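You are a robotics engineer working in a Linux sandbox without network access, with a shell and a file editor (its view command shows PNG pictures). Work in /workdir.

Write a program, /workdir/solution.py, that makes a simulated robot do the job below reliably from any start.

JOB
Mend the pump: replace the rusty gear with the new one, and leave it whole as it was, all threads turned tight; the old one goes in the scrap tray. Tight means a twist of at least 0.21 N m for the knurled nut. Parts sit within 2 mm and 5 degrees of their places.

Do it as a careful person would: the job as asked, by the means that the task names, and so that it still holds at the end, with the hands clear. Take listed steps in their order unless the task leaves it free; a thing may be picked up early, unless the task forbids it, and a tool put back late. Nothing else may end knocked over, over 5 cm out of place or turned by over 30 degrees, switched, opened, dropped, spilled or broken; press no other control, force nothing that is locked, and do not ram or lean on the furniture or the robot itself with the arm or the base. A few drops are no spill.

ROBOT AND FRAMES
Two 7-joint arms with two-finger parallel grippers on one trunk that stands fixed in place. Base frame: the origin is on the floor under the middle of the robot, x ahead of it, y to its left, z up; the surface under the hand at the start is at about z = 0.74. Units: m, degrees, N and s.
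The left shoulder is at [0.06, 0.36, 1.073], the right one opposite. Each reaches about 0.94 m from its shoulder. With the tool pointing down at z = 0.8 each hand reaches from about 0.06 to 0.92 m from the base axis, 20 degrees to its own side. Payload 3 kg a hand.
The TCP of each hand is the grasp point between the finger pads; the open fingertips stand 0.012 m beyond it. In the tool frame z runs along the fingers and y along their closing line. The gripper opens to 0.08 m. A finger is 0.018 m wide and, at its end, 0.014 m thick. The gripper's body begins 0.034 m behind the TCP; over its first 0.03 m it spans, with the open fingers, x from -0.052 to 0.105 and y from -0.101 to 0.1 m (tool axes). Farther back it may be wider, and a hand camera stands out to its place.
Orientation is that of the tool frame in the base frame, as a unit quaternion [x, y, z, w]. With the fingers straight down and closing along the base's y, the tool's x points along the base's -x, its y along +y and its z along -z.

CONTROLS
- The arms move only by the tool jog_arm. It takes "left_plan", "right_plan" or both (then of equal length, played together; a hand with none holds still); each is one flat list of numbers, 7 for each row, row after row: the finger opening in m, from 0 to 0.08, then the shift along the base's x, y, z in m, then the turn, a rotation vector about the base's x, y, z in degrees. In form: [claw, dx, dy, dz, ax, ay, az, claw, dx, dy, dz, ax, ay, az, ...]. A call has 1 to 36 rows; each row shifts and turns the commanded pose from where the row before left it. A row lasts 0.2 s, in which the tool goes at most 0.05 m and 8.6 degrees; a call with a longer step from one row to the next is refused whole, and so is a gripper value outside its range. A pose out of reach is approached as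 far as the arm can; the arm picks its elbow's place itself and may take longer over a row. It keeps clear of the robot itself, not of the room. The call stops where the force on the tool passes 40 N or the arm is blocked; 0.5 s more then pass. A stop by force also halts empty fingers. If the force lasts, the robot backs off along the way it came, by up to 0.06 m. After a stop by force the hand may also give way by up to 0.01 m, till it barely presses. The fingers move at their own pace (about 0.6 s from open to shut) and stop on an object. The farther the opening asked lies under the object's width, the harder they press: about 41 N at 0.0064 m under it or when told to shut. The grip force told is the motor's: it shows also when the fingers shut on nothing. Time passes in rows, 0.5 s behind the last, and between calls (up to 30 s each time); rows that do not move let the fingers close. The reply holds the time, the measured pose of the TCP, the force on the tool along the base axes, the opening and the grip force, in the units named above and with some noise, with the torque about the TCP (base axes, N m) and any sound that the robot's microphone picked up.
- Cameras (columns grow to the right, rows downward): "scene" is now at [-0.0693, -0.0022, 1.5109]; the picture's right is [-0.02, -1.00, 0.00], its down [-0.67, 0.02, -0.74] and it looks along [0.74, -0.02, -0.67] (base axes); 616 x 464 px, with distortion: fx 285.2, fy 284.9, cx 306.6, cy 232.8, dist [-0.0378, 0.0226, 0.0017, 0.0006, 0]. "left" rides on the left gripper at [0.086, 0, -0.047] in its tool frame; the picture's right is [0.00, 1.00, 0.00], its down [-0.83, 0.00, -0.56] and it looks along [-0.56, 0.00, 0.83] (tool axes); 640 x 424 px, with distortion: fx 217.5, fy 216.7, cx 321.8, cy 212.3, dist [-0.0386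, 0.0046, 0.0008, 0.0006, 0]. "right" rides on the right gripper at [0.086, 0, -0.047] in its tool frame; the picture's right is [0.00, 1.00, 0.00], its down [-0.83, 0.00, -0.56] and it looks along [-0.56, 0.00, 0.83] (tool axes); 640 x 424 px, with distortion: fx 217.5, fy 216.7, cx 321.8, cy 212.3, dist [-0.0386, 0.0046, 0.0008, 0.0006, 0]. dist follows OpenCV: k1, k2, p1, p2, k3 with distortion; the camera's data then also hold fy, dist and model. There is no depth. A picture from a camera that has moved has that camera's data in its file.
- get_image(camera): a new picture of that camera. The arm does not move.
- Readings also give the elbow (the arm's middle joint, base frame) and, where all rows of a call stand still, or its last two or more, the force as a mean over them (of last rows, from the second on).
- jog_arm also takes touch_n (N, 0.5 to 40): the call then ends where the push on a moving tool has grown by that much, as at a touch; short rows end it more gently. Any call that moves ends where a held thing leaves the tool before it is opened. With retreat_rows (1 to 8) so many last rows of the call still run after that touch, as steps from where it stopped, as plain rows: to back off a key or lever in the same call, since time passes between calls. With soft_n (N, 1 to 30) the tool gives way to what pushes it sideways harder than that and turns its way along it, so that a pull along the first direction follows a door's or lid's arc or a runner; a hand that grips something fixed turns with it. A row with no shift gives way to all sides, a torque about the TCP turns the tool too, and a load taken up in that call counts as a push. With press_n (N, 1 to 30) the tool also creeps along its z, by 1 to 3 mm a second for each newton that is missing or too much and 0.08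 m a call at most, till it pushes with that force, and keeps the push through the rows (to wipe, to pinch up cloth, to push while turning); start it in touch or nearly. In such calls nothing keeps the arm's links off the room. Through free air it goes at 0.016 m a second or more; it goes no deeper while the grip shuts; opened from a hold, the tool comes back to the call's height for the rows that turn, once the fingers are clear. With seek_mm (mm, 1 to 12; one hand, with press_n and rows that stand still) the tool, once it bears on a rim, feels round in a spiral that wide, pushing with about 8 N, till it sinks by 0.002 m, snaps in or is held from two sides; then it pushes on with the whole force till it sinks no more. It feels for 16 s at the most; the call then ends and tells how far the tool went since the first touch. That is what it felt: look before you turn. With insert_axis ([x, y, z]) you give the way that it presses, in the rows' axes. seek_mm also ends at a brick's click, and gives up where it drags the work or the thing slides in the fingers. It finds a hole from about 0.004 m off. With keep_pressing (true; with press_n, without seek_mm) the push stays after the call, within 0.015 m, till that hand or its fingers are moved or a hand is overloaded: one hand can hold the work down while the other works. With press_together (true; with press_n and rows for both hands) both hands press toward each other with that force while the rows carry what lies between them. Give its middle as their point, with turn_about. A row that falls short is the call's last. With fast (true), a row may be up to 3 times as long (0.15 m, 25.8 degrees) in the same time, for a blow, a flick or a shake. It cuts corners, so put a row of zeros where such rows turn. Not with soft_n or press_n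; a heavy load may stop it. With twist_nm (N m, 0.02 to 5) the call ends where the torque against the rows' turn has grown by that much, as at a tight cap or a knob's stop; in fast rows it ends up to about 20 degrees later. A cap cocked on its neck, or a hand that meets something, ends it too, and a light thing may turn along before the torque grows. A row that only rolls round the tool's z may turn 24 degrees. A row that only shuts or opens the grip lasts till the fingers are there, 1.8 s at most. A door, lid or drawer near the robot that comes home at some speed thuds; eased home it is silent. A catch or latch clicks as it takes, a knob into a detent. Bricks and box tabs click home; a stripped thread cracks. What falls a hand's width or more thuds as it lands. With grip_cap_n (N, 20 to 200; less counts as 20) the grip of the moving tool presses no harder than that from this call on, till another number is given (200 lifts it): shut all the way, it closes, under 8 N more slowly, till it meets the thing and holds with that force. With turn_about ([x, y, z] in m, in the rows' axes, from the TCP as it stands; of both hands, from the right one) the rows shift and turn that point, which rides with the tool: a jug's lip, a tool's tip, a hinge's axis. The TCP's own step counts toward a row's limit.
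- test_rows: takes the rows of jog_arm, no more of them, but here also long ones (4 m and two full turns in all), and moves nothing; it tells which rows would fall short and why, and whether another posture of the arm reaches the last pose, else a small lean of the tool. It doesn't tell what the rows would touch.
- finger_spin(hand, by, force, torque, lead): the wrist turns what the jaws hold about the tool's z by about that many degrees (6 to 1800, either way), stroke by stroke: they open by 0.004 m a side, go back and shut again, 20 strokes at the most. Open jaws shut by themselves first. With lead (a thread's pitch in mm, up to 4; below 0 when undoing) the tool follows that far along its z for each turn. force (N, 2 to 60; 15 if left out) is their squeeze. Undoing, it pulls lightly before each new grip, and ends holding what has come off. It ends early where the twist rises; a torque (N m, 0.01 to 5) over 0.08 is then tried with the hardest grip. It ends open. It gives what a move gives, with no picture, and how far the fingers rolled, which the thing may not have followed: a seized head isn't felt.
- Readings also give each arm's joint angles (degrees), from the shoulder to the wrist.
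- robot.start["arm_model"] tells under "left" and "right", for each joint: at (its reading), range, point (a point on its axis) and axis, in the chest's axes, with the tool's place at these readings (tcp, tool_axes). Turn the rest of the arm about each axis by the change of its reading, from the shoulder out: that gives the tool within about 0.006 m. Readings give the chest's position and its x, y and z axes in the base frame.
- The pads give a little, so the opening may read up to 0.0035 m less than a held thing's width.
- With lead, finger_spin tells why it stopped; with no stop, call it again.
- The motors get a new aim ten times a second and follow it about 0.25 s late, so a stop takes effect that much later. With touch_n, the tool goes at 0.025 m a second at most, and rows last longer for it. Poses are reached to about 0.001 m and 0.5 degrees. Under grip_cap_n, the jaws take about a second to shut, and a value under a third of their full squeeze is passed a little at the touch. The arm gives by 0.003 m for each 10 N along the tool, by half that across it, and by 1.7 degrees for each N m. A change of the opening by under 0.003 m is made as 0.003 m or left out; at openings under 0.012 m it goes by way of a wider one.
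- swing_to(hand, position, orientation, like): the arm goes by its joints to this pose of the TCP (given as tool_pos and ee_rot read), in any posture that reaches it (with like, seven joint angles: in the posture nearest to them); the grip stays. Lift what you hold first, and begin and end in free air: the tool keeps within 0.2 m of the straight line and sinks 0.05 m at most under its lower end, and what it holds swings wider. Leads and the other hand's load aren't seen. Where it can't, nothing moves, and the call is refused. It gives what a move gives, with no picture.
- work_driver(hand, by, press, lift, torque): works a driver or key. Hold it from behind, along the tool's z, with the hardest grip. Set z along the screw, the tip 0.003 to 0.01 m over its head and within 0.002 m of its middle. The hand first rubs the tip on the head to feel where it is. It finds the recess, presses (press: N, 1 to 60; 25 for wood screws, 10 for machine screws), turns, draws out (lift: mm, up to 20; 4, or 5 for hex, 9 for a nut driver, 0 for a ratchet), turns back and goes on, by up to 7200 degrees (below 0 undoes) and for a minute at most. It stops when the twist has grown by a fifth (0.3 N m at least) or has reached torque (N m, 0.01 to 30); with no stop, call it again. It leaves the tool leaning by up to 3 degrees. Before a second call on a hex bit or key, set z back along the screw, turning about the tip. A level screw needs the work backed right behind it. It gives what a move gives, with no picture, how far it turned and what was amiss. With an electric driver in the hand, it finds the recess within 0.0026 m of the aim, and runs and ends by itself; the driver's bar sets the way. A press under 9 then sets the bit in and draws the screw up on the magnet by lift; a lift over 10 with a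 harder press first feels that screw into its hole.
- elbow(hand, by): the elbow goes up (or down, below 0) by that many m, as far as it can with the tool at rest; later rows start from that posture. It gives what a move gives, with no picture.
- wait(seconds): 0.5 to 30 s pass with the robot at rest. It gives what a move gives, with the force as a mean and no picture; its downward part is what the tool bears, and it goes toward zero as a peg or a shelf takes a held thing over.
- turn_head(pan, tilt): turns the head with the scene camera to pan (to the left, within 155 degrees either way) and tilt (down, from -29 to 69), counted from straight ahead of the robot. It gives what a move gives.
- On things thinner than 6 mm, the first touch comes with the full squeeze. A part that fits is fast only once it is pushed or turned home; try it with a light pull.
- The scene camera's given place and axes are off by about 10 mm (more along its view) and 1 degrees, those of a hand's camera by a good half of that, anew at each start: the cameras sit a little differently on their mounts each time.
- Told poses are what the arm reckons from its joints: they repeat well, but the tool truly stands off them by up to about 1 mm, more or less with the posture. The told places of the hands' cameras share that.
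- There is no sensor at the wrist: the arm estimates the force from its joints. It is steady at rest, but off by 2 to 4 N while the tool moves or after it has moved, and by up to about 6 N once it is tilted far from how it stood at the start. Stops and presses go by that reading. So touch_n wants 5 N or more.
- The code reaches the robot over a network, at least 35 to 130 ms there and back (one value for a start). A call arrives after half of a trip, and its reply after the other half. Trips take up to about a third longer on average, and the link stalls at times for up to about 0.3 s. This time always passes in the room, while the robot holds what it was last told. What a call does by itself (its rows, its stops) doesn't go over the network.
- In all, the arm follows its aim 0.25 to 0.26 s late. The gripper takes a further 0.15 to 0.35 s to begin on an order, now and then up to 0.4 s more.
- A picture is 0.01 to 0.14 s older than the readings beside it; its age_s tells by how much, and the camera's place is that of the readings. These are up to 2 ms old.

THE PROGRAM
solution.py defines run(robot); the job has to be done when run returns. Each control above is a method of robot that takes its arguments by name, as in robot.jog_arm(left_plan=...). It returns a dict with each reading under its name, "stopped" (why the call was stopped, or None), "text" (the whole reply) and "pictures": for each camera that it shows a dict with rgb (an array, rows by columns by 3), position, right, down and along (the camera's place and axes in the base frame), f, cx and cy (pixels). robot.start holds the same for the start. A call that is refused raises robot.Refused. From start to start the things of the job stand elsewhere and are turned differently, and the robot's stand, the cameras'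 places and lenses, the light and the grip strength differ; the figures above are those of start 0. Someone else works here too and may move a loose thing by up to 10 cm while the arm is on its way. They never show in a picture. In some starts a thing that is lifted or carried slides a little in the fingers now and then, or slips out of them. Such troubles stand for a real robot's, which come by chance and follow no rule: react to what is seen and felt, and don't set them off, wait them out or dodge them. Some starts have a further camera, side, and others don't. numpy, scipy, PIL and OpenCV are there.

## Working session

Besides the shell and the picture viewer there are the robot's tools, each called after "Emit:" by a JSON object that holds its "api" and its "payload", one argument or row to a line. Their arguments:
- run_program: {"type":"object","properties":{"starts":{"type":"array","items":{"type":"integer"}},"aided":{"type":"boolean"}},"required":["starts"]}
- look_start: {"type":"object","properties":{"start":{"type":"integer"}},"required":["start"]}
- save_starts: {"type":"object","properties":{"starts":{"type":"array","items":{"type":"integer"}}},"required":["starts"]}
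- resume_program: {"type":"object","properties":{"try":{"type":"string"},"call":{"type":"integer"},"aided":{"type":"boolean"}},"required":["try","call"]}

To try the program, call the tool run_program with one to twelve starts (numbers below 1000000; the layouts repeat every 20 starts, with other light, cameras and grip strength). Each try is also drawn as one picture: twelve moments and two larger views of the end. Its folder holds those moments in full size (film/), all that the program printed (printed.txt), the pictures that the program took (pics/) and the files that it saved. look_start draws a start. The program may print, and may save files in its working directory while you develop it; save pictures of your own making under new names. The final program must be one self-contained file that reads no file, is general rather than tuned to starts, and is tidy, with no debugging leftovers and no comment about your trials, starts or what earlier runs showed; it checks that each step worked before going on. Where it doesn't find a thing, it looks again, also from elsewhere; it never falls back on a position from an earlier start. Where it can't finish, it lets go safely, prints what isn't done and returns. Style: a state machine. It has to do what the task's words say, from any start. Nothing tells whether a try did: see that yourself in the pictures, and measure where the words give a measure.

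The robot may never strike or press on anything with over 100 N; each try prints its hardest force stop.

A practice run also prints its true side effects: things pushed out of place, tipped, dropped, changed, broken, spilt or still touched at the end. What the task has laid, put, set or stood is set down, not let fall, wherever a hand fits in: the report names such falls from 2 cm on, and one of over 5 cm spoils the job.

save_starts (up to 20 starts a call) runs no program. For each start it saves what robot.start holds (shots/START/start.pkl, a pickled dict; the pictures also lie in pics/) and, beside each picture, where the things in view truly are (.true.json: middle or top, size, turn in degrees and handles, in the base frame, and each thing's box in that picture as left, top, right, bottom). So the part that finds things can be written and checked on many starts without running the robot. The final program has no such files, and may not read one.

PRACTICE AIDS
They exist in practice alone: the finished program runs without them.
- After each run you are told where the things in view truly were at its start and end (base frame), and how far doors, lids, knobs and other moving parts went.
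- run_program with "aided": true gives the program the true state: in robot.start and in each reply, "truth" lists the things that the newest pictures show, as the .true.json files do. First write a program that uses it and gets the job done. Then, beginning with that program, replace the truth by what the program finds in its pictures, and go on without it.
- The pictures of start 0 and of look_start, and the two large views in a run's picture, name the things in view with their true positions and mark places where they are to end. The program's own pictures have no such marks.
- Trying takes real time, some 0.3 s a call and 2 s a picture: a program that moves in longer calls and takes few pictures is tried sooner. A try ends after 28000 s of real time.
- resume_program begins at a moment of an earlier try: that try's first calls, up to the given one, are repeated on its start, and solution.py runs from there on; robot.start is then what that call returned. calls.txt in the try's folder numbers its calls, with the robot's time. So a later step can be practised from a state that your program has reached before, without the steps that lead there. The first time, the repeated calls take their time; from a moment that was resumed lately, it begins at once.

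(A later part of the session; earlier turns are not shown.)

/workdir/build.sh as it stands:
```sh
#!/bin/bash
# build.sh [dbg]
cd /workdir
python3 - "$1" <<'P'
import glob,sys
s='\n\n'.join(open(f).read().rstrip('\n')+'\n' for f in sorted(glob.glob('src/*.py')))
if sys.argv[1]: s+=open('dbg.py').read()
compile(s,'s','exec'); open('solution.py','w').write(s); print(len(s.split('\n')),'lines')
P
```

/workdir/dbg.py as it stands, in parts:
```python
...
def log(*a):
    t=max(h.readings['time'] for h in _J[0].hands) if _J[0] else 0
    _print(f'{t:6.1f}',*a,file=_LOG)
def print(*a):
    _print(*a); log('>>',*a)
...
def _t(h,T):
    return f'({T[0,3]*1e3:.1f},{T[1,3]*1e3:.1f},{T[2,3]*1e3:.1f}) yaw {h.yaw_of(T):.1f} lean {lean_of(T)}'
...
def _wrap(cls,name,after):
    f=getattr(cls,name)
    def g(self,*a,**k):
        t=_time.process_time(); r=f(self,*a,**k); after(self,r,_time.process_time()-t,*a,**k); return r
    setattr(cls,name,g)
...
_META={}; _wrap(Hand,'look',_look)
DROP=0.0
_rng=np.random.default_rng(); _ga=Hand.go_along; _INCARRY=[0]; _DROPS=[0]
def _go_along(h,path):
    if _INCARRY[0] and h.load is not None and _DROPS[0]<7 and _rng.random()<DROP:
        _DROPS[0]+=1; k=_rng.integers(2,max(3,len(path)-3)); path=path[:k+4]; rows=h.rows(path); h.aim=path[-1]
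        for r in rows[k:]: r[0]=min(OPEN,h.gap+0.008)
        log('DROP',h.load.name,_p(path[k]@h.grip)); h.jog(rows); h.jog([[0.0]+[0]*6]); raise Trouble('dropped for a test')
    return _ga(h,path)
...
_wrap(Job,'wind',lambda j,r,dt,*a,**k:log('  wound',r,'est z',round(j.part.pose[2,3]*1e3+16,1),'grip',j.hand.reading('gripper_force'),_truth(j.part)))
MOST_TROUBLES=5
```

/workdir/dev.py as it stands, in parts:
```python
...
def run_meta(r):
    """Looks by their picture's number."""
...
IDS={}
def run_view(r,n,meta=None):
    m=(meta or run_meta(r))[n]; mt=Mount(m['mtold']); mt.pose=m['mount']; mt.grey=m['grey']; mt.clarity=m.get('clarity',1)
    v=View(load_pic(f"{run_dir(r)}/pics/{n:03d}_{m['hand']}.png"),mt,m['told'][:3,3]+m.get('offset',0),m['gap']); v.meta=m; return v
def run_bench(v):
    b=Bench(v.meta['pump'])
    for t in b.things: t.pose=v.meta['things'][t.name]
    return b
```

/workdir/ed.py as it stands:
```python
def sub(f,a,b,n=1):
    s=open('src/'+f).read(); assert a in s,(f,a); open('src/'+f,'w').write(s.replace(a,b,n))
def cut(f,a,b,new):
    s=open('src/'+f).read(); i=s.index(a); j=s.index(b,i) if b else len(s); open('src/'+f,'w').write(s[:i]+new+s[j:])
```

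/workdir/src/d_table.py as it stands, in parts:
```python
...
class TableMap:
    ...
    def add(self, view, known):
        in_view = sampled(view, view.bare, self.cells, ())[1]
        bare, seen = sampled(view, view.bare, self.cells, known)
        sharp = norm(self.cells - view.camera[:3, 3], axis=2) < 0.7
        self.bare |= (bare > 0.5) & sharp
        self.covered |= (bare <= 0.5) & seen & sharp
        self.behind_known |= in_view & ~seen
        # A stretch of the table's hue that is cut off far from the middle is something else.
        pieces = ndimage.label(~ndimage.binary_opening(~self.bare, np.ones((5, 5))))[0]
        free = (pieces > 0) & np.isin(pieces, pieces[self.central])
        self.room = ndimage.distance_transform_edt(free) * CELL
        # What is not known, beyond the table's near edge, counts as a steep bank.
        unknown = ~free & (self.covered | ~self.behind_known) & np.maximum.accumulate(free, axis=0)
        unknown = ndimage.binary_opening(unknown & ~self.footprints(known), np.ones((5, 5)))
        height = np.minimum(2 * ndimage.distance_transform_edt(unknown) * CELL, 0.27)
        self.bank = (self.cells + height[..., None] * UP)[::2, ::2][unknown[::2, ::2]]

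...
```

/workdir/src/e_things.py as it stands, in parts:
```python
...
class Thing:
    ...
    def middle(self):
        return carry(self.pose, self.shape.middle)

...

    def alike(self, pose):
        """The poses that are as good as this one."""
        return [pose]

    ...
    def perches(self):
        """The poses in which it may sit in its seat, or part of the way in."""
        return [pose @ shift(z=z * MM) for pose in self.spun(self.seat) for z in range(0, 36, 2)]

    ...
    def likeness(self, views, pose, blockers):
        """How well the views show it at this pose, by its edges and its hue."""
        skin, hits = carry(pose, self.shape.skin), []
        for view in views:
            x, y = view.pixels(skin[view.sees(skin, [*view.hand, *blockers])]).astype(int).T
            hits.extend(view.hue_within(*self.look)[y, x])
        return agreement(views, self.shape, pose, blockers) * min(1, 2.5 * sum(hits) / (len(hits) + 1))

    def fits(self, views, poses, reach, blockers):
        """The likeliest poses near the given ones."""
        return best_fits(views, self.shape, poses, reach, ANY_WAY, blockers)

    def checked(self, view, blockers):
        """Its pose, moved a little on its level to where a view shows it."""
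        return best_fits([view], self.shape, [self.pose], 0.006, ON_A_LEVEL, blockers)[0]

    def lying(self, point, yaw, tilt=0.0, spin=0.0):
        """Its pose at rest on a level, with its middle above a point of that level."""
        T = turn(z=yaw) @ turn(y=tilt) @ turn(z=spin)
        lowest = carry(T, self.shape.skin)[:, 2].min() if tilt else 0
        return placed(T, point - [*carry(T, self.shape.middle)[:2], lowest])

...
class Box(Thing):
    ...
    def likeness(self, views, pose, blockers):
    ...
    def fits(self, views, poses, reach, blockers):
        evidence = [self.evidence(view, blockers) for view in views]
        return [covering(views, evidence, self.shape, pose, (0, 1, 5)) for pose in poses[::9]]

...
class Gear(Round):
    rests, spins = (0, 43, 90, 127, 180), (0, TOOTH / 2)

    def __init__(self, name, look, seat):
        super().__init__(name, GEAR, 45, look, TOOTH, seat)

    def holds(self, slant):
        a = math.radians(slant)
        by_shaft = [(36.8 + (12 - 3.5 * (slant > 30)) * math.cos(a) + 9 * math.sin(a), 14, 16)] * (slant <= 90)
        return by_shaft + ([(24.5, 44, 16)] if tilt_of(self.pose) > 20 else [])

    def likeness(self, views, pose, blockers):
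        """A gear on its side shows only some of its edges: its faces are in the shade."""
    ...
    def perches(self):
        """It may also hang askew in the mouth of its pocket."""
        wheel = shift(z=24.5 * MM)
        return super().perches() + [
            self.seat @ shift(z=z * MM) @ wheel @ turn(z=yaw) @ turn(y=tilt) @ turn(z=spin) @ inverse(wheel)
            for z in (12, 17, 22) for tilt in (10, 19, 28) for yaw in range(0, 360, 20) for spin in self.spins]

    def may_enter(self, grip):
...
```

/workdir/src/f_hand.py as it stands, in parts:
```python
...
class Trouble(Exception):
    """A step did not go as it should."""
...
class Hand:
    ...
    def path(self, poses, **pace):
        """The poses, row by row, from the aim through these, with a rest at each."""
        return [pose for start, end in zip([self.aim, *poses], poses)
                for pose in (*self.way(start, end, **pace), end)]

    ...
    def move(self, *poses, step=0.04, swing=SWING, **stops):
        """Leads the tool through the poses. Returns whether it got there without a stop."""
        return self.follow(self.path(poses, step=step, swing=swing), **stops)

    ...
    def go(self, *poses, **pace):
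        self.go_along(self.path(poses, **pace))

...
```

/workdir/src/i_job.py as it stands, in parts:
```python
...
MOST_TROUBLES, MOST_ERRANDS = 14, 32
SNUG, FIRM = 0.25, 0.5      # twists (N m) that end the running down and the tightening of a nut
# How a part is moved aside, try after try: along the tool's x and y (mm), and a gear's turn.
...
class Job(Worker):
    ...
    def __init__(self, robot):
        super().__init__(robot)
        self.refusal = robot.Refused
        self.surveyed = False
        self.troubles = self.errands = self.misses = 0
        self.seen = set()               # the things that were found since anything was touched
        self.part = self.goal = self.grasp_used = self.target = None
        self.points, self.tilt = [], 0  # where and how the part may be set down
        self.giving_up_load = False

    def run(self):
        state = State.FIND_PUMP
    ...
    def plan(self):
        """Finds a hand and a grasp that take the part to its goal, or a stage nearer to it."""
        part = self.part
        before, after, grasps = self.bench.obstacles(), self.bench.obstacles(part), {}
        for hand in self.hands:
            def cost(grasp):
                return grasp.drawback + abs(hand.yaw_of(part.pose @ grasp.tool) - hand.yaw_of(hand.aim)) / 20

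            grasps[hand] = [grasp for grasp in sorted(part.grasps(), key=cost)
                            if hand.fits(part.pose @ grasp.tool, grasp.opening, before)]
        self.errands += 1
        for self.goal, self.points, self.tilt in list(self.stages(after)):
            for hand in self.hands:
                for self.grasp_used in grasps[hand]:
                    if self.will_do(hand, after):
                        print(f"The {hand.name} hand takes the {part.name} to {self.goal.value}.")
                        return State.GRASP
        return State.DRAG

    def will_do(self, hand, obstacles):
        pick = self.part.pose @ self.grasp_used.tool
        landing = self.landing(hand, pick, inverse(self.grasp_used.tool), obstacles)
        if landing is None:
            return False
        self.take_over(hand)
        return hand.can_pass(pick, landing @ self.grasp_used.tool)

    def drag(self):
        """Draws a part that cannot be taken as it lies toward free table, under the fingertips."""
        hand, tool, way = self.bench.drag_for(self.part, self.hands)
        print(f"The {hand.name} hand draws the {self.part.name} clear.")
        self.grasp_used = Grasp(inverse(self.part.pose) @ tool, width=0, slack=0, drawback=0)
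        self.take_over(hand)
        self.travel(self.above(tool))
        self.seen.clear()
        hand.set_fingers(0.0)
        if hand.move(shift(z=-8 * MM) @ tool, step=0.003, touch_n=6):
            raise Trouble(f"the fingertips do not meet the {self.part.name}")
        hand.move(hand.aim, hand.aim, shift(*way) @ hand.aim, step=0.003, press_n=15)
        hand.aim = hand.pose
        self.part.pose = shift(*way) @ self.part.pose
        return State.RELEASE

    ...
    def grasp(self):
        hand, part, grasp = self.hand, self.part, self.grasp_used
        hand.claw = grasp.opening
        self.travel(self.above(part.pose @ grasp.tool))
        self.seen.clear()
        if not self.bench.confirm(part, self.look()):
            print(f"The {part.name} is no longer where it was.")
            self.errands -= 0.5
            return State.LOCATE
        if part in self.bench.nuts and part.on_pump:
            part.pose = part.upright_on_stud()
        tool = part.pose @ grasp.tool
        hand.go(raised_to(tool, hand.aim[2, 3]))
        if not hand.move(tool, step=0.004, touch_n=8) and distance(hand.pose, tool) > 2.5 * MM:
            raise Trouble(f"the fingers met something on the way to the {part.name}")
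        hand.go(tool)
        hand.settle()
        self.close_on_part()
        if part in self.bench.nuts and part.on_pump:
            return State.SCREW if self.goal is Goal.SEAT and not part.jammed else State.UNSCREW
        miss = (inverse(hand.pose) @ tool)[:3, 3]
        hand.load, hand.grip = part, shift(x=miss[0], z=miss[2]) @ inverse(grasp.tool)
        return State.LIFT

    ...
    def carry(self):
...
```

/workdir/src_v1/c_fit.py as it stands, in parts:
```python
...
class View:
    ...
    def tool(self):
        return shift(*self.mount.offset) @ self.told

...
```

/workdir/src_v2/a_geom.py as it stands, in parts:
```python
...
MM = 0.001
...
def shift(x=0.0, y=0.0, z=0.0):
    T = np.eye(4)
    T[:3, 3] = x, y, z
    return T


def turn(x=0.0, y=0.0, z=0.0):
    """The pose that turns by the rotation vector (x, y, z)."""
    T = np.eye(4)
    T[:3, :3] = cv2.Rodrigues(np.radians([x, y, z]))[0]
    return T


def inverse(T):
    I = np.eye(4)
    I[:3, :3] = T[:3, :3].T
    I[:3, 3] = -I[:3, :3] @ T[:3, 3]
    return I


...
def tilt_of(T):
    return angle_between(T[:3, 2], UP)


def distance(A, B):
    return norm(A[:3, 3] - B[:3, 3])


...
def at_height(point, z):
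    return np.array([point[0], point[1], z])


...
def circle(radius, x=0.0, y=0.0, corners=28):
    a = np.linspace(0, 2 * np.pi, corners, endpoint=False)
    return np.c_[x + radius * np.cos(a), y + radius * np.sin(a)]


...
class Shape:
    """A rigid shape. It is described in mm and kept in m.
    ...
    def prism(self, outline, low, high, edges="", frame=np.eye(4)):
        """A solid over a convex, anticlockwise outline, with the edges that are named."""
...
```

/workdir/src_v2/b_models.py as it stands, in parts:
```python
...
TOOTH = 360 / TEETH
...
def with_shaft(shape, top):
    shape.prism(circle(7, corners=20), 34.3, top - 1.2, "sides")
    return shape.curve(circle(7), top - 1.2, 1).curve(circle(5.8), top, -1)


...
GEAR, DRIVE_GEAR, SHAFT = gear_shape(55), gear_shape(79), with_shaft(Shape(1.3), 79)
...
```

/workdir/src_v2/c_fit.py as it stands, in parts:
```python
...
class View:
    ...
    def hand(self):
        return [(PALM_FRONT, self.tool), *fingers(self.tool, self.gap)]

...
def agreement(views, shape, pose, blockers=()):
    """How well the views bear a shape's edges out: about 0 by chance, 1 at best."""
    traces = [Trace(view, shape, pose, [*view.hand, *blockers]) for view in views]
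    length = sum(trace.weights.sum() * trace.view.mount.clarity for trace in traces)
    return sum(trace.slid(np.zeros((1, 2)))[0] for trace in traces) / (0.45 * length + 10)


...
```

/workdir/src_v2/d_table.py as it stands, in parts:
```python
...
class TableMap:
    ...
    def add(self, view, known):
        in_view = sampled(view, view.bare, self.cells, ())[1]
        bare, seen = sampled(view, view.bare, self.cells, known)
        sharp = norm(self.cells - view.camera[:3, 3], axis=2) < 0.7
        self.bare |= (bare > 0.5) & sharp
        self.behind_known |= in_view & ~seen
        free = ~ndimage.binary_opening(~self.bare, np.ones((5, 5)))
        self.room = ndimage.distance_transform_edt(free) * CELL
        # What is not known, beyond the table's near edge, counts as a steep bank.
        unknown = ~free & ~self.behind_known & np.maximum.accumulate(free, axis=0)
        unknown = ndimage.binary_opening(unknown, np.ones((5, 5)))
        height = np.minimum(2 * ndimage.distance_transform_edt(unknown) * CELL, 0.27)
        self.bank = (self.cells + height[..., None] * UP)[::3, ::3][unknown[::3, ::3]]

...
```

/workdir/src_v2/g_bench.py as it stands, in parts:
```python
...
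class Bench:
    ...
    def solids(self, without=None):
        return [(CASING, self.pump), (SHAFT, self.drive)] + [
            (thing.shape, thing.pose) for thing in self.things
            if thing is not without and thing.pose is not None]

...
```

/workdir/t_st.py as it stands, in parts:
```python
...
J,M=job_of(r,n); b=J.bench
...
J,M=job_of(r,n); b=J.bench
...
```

View /workdir/v/map.png

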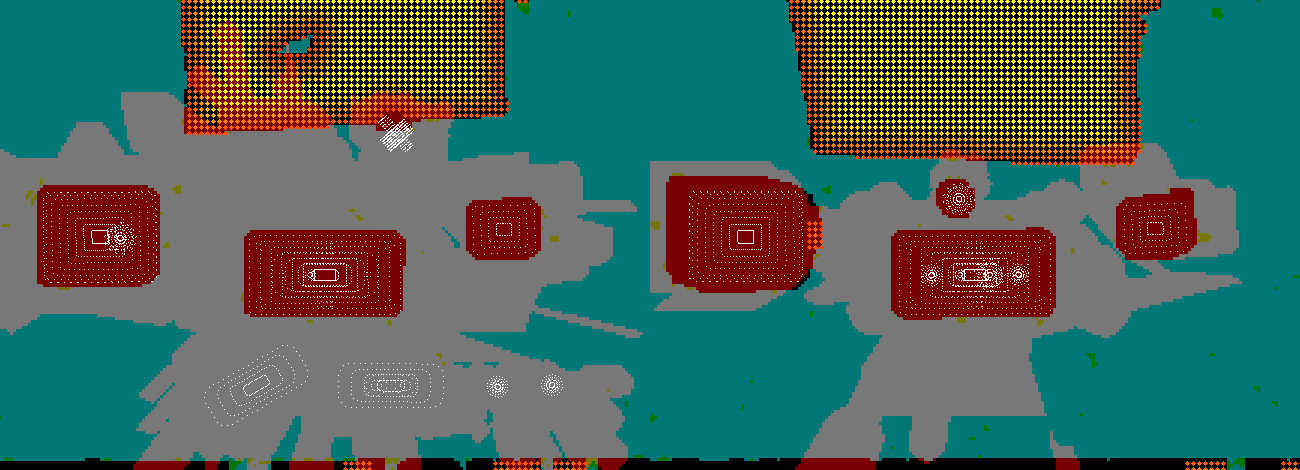

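```bash
cd /workdir && cat > /tmp/e6.py <<'EOF'
from ed import *
sub('d_table.py','[::2, ::2][unknown[::2, ::2]]','[::3, ::3][unknown[::3, ::3]]')
sub('d_table.py','''        # A stretch of the table's hue that is cut off far from the middle is something else.
''','''        # A stretch of the table's hue is something else if it is small, or far from the middle.
''')
sub('d_table.py','''        free = (pieces > 0) & np.isin(pieces, pieces[self.central])
''','''        large = np.bincount(pieces.ravel())[pieces] > 800
        free = (pieces > 0) & large & np.isin(pieces, pieces[self.central])
''')
sub('i_job.py','''        hand.move(hand.aim, hand.aim, shift(*way) @ hand.aim, step=0.003, press_n=15)
        hand.aim = hand.pose
        self.part.pose = shift(*way) @ self.part.pose
''','''        pressing = shift(z=-PRESS) @ hand.pose
        hand.move(pressing, step=0.001)
        hand.move(shift(*way) @ pressing, step=0.003, touch_n=20)
        self.part.pose = shift(*at_height((hand.pose - pressing)[:3, 3], 0)) @ self.part.pose
        self.blocked = []
''')
sub('i_job.py','''SNUG, FIRM =''','''PRESS = 4 * MM              # how far the arm, which is springy, is sent into what it draws along
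SNUG, FIRM =''')
sub('i_job.py','''        self.giving_up_load = False

    def run''','''        self.blocked = []               # the tool poses that the fingers could not get to
        self.giving_up_load = False

    def run''')
sub('i_job.py','''                            if hand.fits(part.pose @ grasp.tool, grasp.opening, before)]
''','''                            if not self.is_blocked(part.pose @ grasp.tool)
                            and hand.fits(part.pose @ grasp.tool, grasp.opening, before)]
''')
sub('i_job.py','''    def will_do(''','''    def is_blocked(self, tool):
        """Whether the fingers met something when they last came down in about these places."""
        return any(distance(tool, other) < 8 * MM and abs(tool[:3, 1] @ other[:3, 1]) > 0.93
                   for other in self.blocked)

    def will_do(''')
sub('i_job.py','''            raise Trouble(f"the fingers met something on the way to the {part.name}")
        hand.go(tool)
''','''            self.blocked.append(tool)
            raise Trouble(f"the fingers met something on the way to the {part.name}")
        self.blocked = []
        hand.go(tool)
''')
s=open('dbg.py').read()
if 'seek' not in s:
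    s=s.replace("MOST_TROUBLES=5","_wrap(Hand,'seek',lambda h,r,dt:log('  seek',r,_t(h,h.pose),h.readings['stopped'][:90] if h.readings['stopped'] else ''))\nMOST_TROUBLES=8"); open('dbg.py','w').write(s)
EOF
python3 /tmp/e6.py; cat > t_flip.py <<'EOF'
from dev import *
np.set_printoptions(precision=1,suppress=True,linewidth=190)
ENDS=with_shaft(Shape(1.3).prism(circle(7, corners=20), 1, 14.7, "bottom sides"),55)
for d in sorted(glob.glob('runs/0[23]*')):
    r=os.path.basename(d)
    if not os.path.exists(d+'/meta.pkl') or r<'020': continue
    try: M=run_meta(r)
    except Exception: continue
    for name,ns,pt,old in IDS[r]:
        tr=[t for t in (M[ns[-1]]['truth'] or []) if t['name']==name and 'gear' in name and 'centre' in t]
        if not tr or abs(tr[0]['tilt']-90)>12 or norm((np.array(tr[0]['centre'])-pt)[:2])>0.03: continue
        V=[run_view(r,n,M) for n in ns]; b=run_bench(V[-1]); th=[t for t in b.things if t.name==name][0]; bl=b.solids(th)
        P=th.fits(V,[th.lying(at_height(pt,b.table.z),y,90,s) for y in range(0,360,8) for s in th.spins],0.03,bl)
        p=max(P,key=lambda p:th.likeness(V,p,bl)); w=shift(z=24.5*MM); out=[]
        for q in (p,p@w@turn(x=180)@inverse(w)):
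            out.append(f"err {norm(carry(q,GEAR.middle)-tr[0]['centre'])*1e3:.1f} l {th.likeness(V,q,bl):.2f} ends {agreement(V,ENDS,q,bl+[(GEAR,q)]):.2f}")
        print(r,ns,*out,sep=' | ',flush=True)
EOF
timeout 560 python3 t_flip.py
```

```text
027_start19 | [317, 319] | err 1.7 l 0.64 ends 0.10 | err 5.3 l 0.61 ends -0.04
028_start21 | [32, 34] | err 0.5 l 0.52 ends 0.19 | err 5.8 l 0.44 ends -0.03
028_start21 | [32, 34, 37, 39] | err 1.5 l 0.47 ends 0.30 | err 5.9 l 0.43 ends 0.12
028_start21 | [313, 315] | err 1.0 l 0.43 ends 0.35 | err 6.1 l 0.37 ends 0.14
028_start21 | [313, 315, 318, 320] | err 0.8 l 0.53 ends 0.29 | err 5.9 l 0.47 ends 0.06
030_start32 | [379, 381] | err 2.3 l 0.46 ends 0.22 | err 6.8 l 0.39 ends 0.02
030_start32 | [390, 392] | err 2.7 l 0.51 ends 0.29 | err 6.2 l 0.49 ends 0.20
030_start32 | [402, 404] | err 1.9 l 0.52 ends 0.22 | err 5.5 l 0.53 ends 0.23
```

```bash
cd /workdir && cat > /tmp/e7.py <<'EOF'
from ed import *
sub('e_things.py','''    def alike(self, pose):
        return [pose @ turn(z=k * TOOTH)''','''    def fits(self, views, poses, reach, blockers):
        """A gear on its side looks much the same end for end, so it is tried both ways."""
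        found = super().fits(views, poses, reach, blockers)
        flip = self.wheel @ turn(x=180) @ inverse(self.wheel)
        return found + [pose @ flip for pose in found if abs(tilt_of(pose) - 90) < 20]

    def alike(self, pose):
        return [pose @ turn(z=k * TOOTH)''')
sub('e_things.py','''        wheel = shift(z=24.5 * MM)
        return super().perches() + [
            self.seat @ shift(z=z * MM) @ wheel @ turn(z=yaw) @ turn(y=tilt) @ turn(z=spin) @ inverse(wheel)
            for z in (12, 17, 22) for tilt in (10, 19, 28) for yaw in range(0, 360, 20) for spin in self.spins]
''','''        tips = [self.wheel @ turn(z=yaw) @ turn(y=tilt) @ turn(z=spin) @ inverse(self.wheel)
                for tilt in (10, 19, 28) for yaw in range(0, 360, 20) for spin in self.spins]
        return super().perches() + [self.seat @ shift(z=z * MM) @ tip for z in (12, 17, 22) for tip in tips]
''')
sub('e_things.py','''(0, TOOTH / 2)

''','''(0, TOOTH / 2)
    wheel = shift(z=24.5 * MM)

''')
EOF
python3 /tmp/e7.py; sed -i 's/^DROP=0.0/DROP=0.3/; s/^MOST_TROUBLES=8/MOST_TROUBLES=12/; s/_DROPS\[0\]<7/_DROPS[0]<5/' dbg.py; ./build.sh dbg
```

```text
2297 lines
```

Emit:
{"api": "run_program", "payload": {
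  "starts": [32,36,40,41,42,46,49,55],
  "aided": true
}}

```text
start 32: the program ran to its end; ended at 1675 s after 737 calls; force stops 0; side effects: none; picture: runs/031_start32/film.png
truly, at the start (base frame, m): drive gear middle [0.63, -0.081, 0.798], turned -90.0 degrees; new gear middle [0.733, -0.112, 0.767], turned -104.0 degrees; wear plate middle [0.63, -0.1, 0.798], turned -90.0 degrees; pump cover middle [0.63, -0.1, 0.813], turned -90.0 degrees; knurled nut middle [0.63, -0.042, 0.832], turned -90.0 degrees; knurled nut middle [0.63, -0.158, 0.832], turned -90.0 degrees; scrap top [0.68, 0.2, 0.744], turned -90.0 degrees; scrap tray middle [0.68, 0.2, 0.755], turned -90.0 degrees; gear block middle [0.69, -0.34, 0.752], turned -90.0 degrees
truly, at the end (base frame, m): drive gear middle [0.63, -0.081, 0.799], turned -91.0 degrees; new gear middle [0.63, -0.12, 0.787], turned -90.0 degrees; wear plate middle [0.63, -0.1, 0.798], turned -90.0 degrees; pump cover middle [0.63, -0.1, 0.813], turned -90.0 degrees; knurled nut middle [0.63, -0.042, 0.832], turned -174.0 degrees; knurled nut middle [0.63, -0.158, 0.832], turned -150.0 degrees; rusty gear middle [0.681, 0.172, 0.771], turned 164.0 degrees; scrap top [0.68, 0.2, 0.744], turned -90.0 degrees
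The right hand takes the shaft-side nut to the table.
The right hand takes the far nut to the table.
The right hand takes the cover to the table.
The right hand takes the wear plate to the table.
The right hand takes the rusty gear to the tray.
The right hand takes the new gear to its seat.
Trouble in CARRY: dropped for a test
The right hand takes the new gear to its seat.
The right hand takes the wear plate to its seat.
Trouble in CARRY: dropped for a test
The right hand draws the wear plate clear.
The right hand takes the wear plate to its seat.
Trouble in LIFT: the right hand stopped in row 6 (right hand): the held thing left the tool; the commanded pose is now the measured one
The right hand takes the wear plate to its seat.
The right hand takes the cover to its seat.
The right hand takes the far nut to its seat.
The right hand takes the shaft-side nut to its seat.
Trouble in CARRY: the right hand stopped in row 9 (right hand): the held thing left the tool; the commanded pose is now the measured one
The right hand takes the shaft-side nut to the table.
Trouble in CARRY: dropped for a test
The right hand takes the shaft-side nut to the table.
Trouble in CARRY: the right hand stopped in row 7 (right hand): the held thing left the tool; the commanded pose is now the measured one
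The right hand takes the shaft-side nut to the table.
The right hand takes the shaft-side nut to the table.
The right hand takes the shaft-side nut to its seat.
Done: the new gear is in, the pump is whole and tight, the rusty gear is in the tray.

start 36: the program ran to its end; ended at 2166 s after 661 calls; force stops 0; side effects: gp worn was dropped, not set down; picture: runs/031_start36/film.png
truly, at the start (base frame, m): drive gear middle [0.63, -0.081, 0.798], turned -90.0 degrees; new gear middle [0.731, -0.079, 0.767], turned -176.0 degrees; wear plate middle [0.63, -0.1, 0.798], turned -90.0 degrees; pump cover middle [0.63, -0.1, 0.813], turned -90.0 degrees; knurled nut middle [0.63, -0.042, 0.832], turned -90.0 degrees; knurled nut middle [0.63, -0.158, 0.832], turned -90.0 degrees; scrap top [0.68, 0.2, 0.744], turned -90.0 degrees; scrap tray middle [0.68, 0.2, 0.755], turned -90.0 degrees; gear block middle [0.69, -0.34, 0.752], turned -90.0 degrees; gear pump leaflet middle [0.881, -0.105, 0.873], turned -92.0 degrees
truly, at the end (base frame, m): drive gear middle [0.63, -0.081, 0.799], turned -88.0 degrees; new gear middle [0.731, -0.079, 0.767], turned -176.0 degrees; wear plate middle [0.526, -0.035, 0.744], turned -93.0 degrees; pump cover middle [0.482, -0.188, 0.751], turned -90.0 degrees; knurled nut middle [0.482, -0.403, 0.756], turned -64.0 degrees; knurled nut middle [0.482, -0.332, 0.756], turned 42.0 degrees; rusty gear middle [0.632, -0.123, 0.801], turned -8.0 degrees; scrap top [0.68, 0.2, 0.744], turned -90.0 degrees
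The right hand takes the shaft-side nut to the table.
The right hand takes the far nut to the table.
The right hand takes the cover to the table.
The right hand takes the wear plate to the table.
Trouble in CARRY: the right hand stopped in row 13 (right hand): the held thing left the tool; the commanded pose is now the measured one
The right hand takes the rusty gear to the tray.
Trouble in CARRY: dropped for a test
Trouble in LOCATE: the rusty gear is not to be found
Trouble in LOCATE: the rusty gear is not to be found
Trouble in LOCATE: the rusty gear is not to be found
Trouble in LOCATE: the rusty gear is not to be found
Trouble in LOCATE: the rusty gear is not to be found
Trouble in LOCATE: the rusty gear is not to be found
Trouble in LOCATE: the rusty gear is not to be found
Trouble in LOCATE: the rusty gear is not to be found
Trouble in LOCATE: the rusty gear is not to be found
Trouble in LOCATE: the rusty gear is not to be found
Not done: not in place, or not tight: rusty gear, new gear, wear plate, cover, far nut, shaft-side nut

start 40: the program ran to its end; ended at 1712 s after 724 calls; force stops 0; side effects: none; picture: runs/031_start40/film.png
truly, at the start (base frame, m): drive gear middle [0.73, 0.019, 0.798], turned -90.0 degrees; new gear middle [0.75, -0.345, 0.767], turned -123.0 degrees; wear plate middle [0.73, 0.0, 0.798], turned -90.0 degrees; pump cover middle [0.73, 0.0, 0.813], turned -90.0 degrees; knurled nut middle [0.73, 0.058, 0.832], turned -90.0 degrees; knurled nut middle [0.73, -0.058, 0.832], turned -90.0 degrees; scrap top [0.78, 0.3, 0.744], turned -90.0 degrees; scrap tray middle [0.78, 0.3, 0.755], turned -90.0 degrees; gear block middle [0.79, -0.24, 0.752], turned -90.0 degrees
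truly, at the end (base frame, m): drive gear middle [0.73, 0.019, 0.799], turned -88.0 degrees; wear plate middle [0.73, 0.0, 0.798], turned -90.0 degrees; pump cover middle [0.73, 0.0, 0.813], turned -90.0 degrees; knurled nut middle [0.73, 0.058, 0.832], turned 50.0 degrees; knurled nut middle [0.73, -0.058, 0.832], turned 67.0 degrees; rusty gear middle [0.781, 0.301, 0.771], turned -75.0 degrees; scrap top [0.78, 0.3, 0.744], turned -90.0 degrees
The right hand takes the shaft-side nut to the table.
The right hand takes the far nut to the table.
The right hand takes the cover to the table.
The right hand takes the wear plate to the table.
The left hand takes the rusty gear to the tray.
The right hand takes the new gear to its seat.
The right hand takes the wear plate to its seat.
Trouble in LOWER: the right hand stopped in row 18 (right hand): the held thing left the tool; the commanded pose is now the measured one
The right hand takes the cover to its seat.
The right hand takes the far nut to its seat.
Trouble in CARRY: dropped for a test
The right hand takes the far nut to the table.
The right hand takes the far nut to its seat.
Trouble in CARRY: dropped for a test
The right hand draws the far nut clear.
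The right hand takes the far nut to the table.
Trouble in CARRY: dropped for a test
The right hand takes the far nut to the table.
The right hand takes the far nut to the table.
The right hand takes the far nut to its seat.
The right hand takes the shaft-side nut to its seat.
Done: the new gear is in, the pump is whole and tight, the rusty gear is in the tray.

start 41: the program ran to its end; ended at 1977 s after 816 calls; force stops 0; side effects: none; picture: runs/031_start41/film.png
truly, at the start (base frame, m): drive gear middle [0.63, -0.081, 0.798], turned -90.0 degrees; new gear middle [0.666, -0.258, 0.762], turned 86.0 degrees; wear plate middle [0.63, -0.1, 0.798], turned -90.0 degrees; pump cover middle [0.63, -0.1, 0.813], turned -90.0 degrees; knurled nut middle [0.63, -0.042, 0.832], turned -90.0 degrees; knurled nut middle [0.63, -0.158, 0.832], turned -90.0 degrees; scrap top [0.68, 0.2, 0.744], turned -90.0 degrees; scrap tray middle [0.68, 0.2, 0.755], turned -90.0 degrees; gear block middle [0.739, -0.279, 0.752], turned -98.0 degrees
truly, at the end (base frame, m): drive gear middle [0.63, -0.081, 0.799], turned -89.0 degrees; new gear middle [0.63, -0.119, 0.787], turned 75.0 degrees; wear plate middle [0.63, -0.1, 0.798], turned -90.0 degrees; pump cover middle [0.63, -0.1, 0.813], turned -90.0 degrees; knurled nut middle [0.63, -0.042, 0.832], turned -75.0 degrees; knurled nut middle [0.63, -0.158, 0.832], turned -99.0 degrees; rusty gear middle [0.68, 0.17, 0.771], turned 74.0 degrees; scrap top [0.68, 0.2, 0.744], turned -90.0 degrees
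The right hand takes the shaft-side nut to the table.
Trouble in CARRY: dropped for a test
The right hand takes the far nut to the table.
The right hand takes the cover to the table.
Trouble in CARRY: dropped for a test
The right hand takes the wear plate to the table.
The right hand takes the rusty gear to the tray.
The right hand takes the new gear to the table.
The right hand takes the new gear to the table.
The right hand takes the new gear to its seat.
The right hand takes the wear plate to its seat.
Trouble in CARRY: the right hand stopped in row 8 (right hand): the held thing left the tool; the commanded pose is now the measured one
The right hand draws the wear plate clear.
The right hand takes the wear plate to its seat.
Trouble in CARRY: dropped for a test
The right hand draws the wear plate clear.
The right hand draws the wear plate clear.
The right hand draws the wear plate clear.
The right hand takes the wear plate to its seat.
The right hand draws the cover clear.
The right hand takes the cover to its seat.
The right hand takes the far nut to its seat.
Trouble in CARRY: dropped for a test
The right hand takes the far nut to the table.
Trouble in GRASP: the right hand does not get where it is sent
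The right hand takes the far nut to the table.
Trouble in GRASP: the right hand does not get where it is sent
The right hand takes the far nut to the table.
The right hand takes the far nut to its seat.
The right hand takes the shaft-side nut to the table.
The right hand takes the shaft-side nut to the table.
The right hand takes the shaft-side nut to its seat.
Trouble in CARRY: dropped for a test
The right hand takes the shaft-side nut to its seat.
Done: the new gear is in, the pump is whole and tight, the rusty gear is in the tray.

start 42: the program ran to its end; ended at 1607 s after 690 calls; force stops 0; side effects: none; picture: runs/031_start42/film.png
truly, at the start (base frame, m): drive gear middle [0.63, -0.081, 0.798], turned -90.0 degrees; new gear middle [0.57, -0.302, 0.767], turned 82.0 degrees; wear plate middle [0.63, -0.1, 0.798], turned -90.0 degrees; pump cover middle [0.63, -0.1, 0.813], turned -90.0 degrees; knurled nut middle [0.63, -0.042, 0.832], turned -90.0 degrees; knurled nut middle [0.63, -0.158, 0.832], turned -90.0 degrees; scrap top [0.68, 0.2, 0.744], turned -90.0 degrees; scrap tray middle [0.68, 0.2, 0.755], turned -90.0 degrees; gear block middle [0.69, -0.34, 0.752], turned -90.0 degrees
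truly, at the end (base frame, m): drive gear middle [0.63, -0.081, 0.799], turned -90.0 degrees; new gear middle [0.63, -0.119, 0.787], turned 49.0 degrees; wear plate middle [0.63, -0.1, 0.798], turned -90.0 degrees; pump cover middle [0.63, -0.1, 0.813], turned -90.0 degrees; knurled nut middle [0.63, -0.042, 0.832], turned 18.0 degrees; knurled nut middle [0.63, -0.158, 0.832], turned 120.0 degrees; rusty gear middle [0.681, 0.17, 0.771], turned -79.0 degrees; scrap top [0.68, 0.2, 0.744], turned -90.0 degrees
The right hand takes the shaft-side nut to the table.
The right hand takes the far nut to the table.
The right hand takes the cover to the table.
Trouble in CARRY: dropped for a test
The right hand takes the wear plate to the table.
The right hand takes the rusty gear to the tray.
The right hand takes the new gear to its seat.
The right hand takes the wear plate to its seat.
The right hand takes the cover to its seat.
Trouble in CARRY: the right hand stopped in row 6 (right hand): the held thing left the tool; the commanded pose is now the measured one
The right hand takes the cover to its seat.
The right hand takes the far nut to its seat.
The right hand takes the shaft-side nut to its seat.
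Trouble in CARRY: dropped for a test
The right hand takes the shaft-side nut to the table.
The right hand takes the shaft-side nut to the table.
The right hand takes the shaft-side nut to its seat.
Trouble in CARRY: the right hand stopped in row 8 (right hand): the held thing left the tool; the commanded pose is now the measured one
The right hand takes the shaft-side nut to its seat.
Done: the new gear is in, the pump is whole and tight, the rusty gear is in the tray.

start 46: the program ran to its end; ended at 3597 s after 1027 calls; force stops 0; side effects: none; picture: runs/031_start46/film.png
truly, at the start (base frame, m): drive gear middle [0.73, -0.081, 0.798], turned -90.0 degrees; new gear middle [0.627, -0.111, 0.767], turned 17.0 degrees; wear plate middle [0.73, -0.1, 0.798], turned -90.0 degrees; pump cover middle [0.73, -0.1, 0.813], turned -90.0 degrees; knurled nut middle [0.73, -0.042, 0.832], turned -90.0 degrees; knurled nut middle [0.73, -0.158, 0.832], turned -90.0 degrees; scrap top [0.78, 0.2, 0.744], turned -90.0 degrees; gear block middle [0.79, -0.34, 0.752], turned -90.0 degrees; scrap tray middle [0.78, 0.2, 0.755], turned -90.0 degrees
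truly, at the end (base frame, m): drive gear middle [0.73, -0.081, 0.799], turned -90.0 degrees; new gear middle [0.73, -0.119, 0.787], turned 49.0 degrees; wear plate middle [0.73, -0.1, 0.798], turned -90.0 degrees; pump cover middle [0.73, -0.1, 0.813], turned -90.0 degrees; knurled nut middle [0.976, 0.065, 0.754], turned -1.0 degrees; knurled nut middle [0.73, -0.158, 0.832], turned -119.0 degrees; rusty gear middle [0.781, 0.2, 0.771], turned -109.0 degrees; scrap top [0.78, 0.2, 0.744], turned -90.0 degrees
The right hand takes the shaft-side nut to the table.
The right hand takes the far nut to the table.
Trouble in CARRY: dropped for a test
The right hand takes the cover to the table.
The right hand takes the wear plate to the table.
Trouble in CARRY: the right hand stopped in row 13 (right hand): the held thing left the tool; the commanded pose is now the measured one
The left hand takes the rusty gear to the tray.
The right hand takes the new gear to its seat.
The right hand takes the wear plate to its seat.
Trouble in CARRY: dropped for a test
The right hand takes the wear plate to its seat.
The right hand takes the cover to its seat.
The right hand draws the far nut clear.
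The right hand takes the far nut to the table.
The right hand takes the far nut to the table.
The right hand takes the far nut to its seat.
The right hand takes the shaft-side nut to its seat.
Trouble in CARRY: dropped for a test
Trouble in DRAG: no hand can take or draw the shaft-side nut as it lies
Trouble in LOCATE: the shaft-side nut is not to be found
Trouble in DRAG: no hand can take or draw the shaft-side nut as it lies
Trouble in LOCATE: the shaft-side nut is not to be found
Trouble in DRAG: no hand can take or draw the shaft-side nut as it lies
Trouble in LOCATE: the shaft-side nut is not to be found
Trouble in LOCATE: the shaft-side nut is not to be found
Trouble in LOCATE: the shaft-side nut is not to be found
Not done: not in place, or not tight: shaft-side nut

start 49: the program ran to its end; ended at 1345 s after 580 calls; force stops 0; side effects: none; picture: runs/031_start49/film.png
truly, at the start (base frame, m): drive gear middle [0.63, -0.181, 0.798], turned -90.0 degrees; new gear middle [0.74, -0.299, 0.767], turned -57.0 degrees; wear plate middle [0.63, -0.2, 0.798], turned -90.0 degrees; pump cover middle [0.63, -0.2, 0.813], turned -90.0 degrees; knurled nut middle [0.63, -0.142, 0.832], turned -90.0 degrees; knurled nut middle [0.63, -0.258, 0.832], turned -90.0 degrees; scrap top [0.68, 0.1, 0.744], turned -90.0 degrees; scrap tray middle [0.68, 0.1, 0.755], turned -90.0 degrees; gear block middle [0.69, -0.44, 0.752], turned -90.0 degrees
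truly, at the end (base frame, m): drive gear middle [0.63, -0.181, 0.799], turned -90.0 degrees; new gear middle [0.63, -0.22, 0.787], turned -62.0 degrees; wear plate middle [0.63, -0.2, 0.798], turned -90.0 degrees; pump cover middle [0.63, -0.2, 0.813], turned -90.0 degrees; knurled nut middle [0.63, -0.142, 0.832], turned -64.0 degrees; knurled nut middle [0.63, -0.258, 0.832], turned 75.0 degrees; rusty gear middle [0.682, 0.099, 0.771], turned -106.0 degrees; scrap top [0.68, 0.1, 0.744], turned -90.0 degrees; gear block middle [0.69, -0.44, 0.752], turned -90.0 degrees
The right hand takes the shaft-side nut to the table.
The right hand takes the far nut to the table.
The right hand takes the cover to the table.
The right hand takes the wear plate to the table.
Trouble in CARRY: dropped for a test
The right hand takes the rusty gear to the tray.
The right hand takes the new gear to its seat.
The right hand draws the wear plate clear.
The right hand takes the wear plate to its seat.
The right hand takes the cover to its seat.
The right hand takes the far nut to its seat.
The right hand takes the shaft-side nut to its seat.
Trouble in CARRY: dropped for a test
The right hand takes the shaft-side nut to the table.
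The right hand takes the shaft-side nut to its seat.
Done: the new gear is in, the pump is whole and tight, the rusty gear is in the tray.

start 55: the program ran to its end; ended at 2154 s after 655 calls; force stops 0; side effects: gp worn was dropped, not set down; picture: runs/031_start55/film.png
truly, at the start (base frame, m): drive gear middle [0.63, -0.031, 0.798], turned -90.0 degrees; new gear middle [0.739, -0.129, 0.767], turned -21.0 degrees; wear plate middle [0.63, -0.05, 0.798], turned -90.0 degrees; pump cover middle [0.63, -0.05, 0.813], turned -90.0 degrees; knurled nut middle [0.63, 0.008, 0.832], turned -90.0 degrees; knurled nut middle [0.63, -0.108, 0.832], turned -90.0 degrees; scrap top [0.68, 0.25, 0.744], turned -90.0 degrees; gear block middle [0.69, -0.29, 0.752], turned -90.0 degrees; scrap tray middle [0.68, 0.25, 0.755], turned -90.0 degrees
truly, at the end (base frame, m): drive gear middle [0.63, -0.031, 0.798], turned -90.0 degrees; new gear middle [0.739, -0.129, 0.767], turned -21.0 degrees; wear plate middle [0.543, 0.025, 0.751], turned -90.0 degrees; pump cover middle [0.536, -0.106, 0.751], turned -90.0 degrees; knurled nut middle [0.482, -0.354, 0.756], turned -49.0 degrees; knurled nut middle [0.481, -0.282, 0.756], turned -5.0 degrees; rusty gear middle [0.682, 0.196, 0.764], turned -5.0 degrees; scrap top [0.685, 0.298, 0.744], turned -99.0 degrees
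The right hand takes the shaft-side nut to the table.
The right hand takes the far nut to the table.
The right hand takes the cover to the table.
Trouble in CARRY: dropped for a test
The right hand takes the wear plate to the table.
Trouble in CARRY: dropped for a test
The right hand takes the rusty gear to the tray.
Trouble in CARRY: dropped for a test
Trouble in LOCATE: the rusty gear is not to be found
Trouble in LOCATE: the rusty gear is not to be found
Trouble in LOCATE: the rusty gear is not to be found
Trouble in LOCATE: the rusty gear is not to be found
Trouble in LOCATE: the rusty gear is not to be found
Trouble in LOCATE: the rusty gear is not to be found
Trouble in LOCATE: the rusty gear is not to be found
Trouble in LOCATE: the rusty gear is not to be found
Trouble in LOCATE: the rusty gear is not to be found
Not done: not in place, or not tight: rusty gear, new gear, wear plate, cover, far nut, shaft-side nut
```

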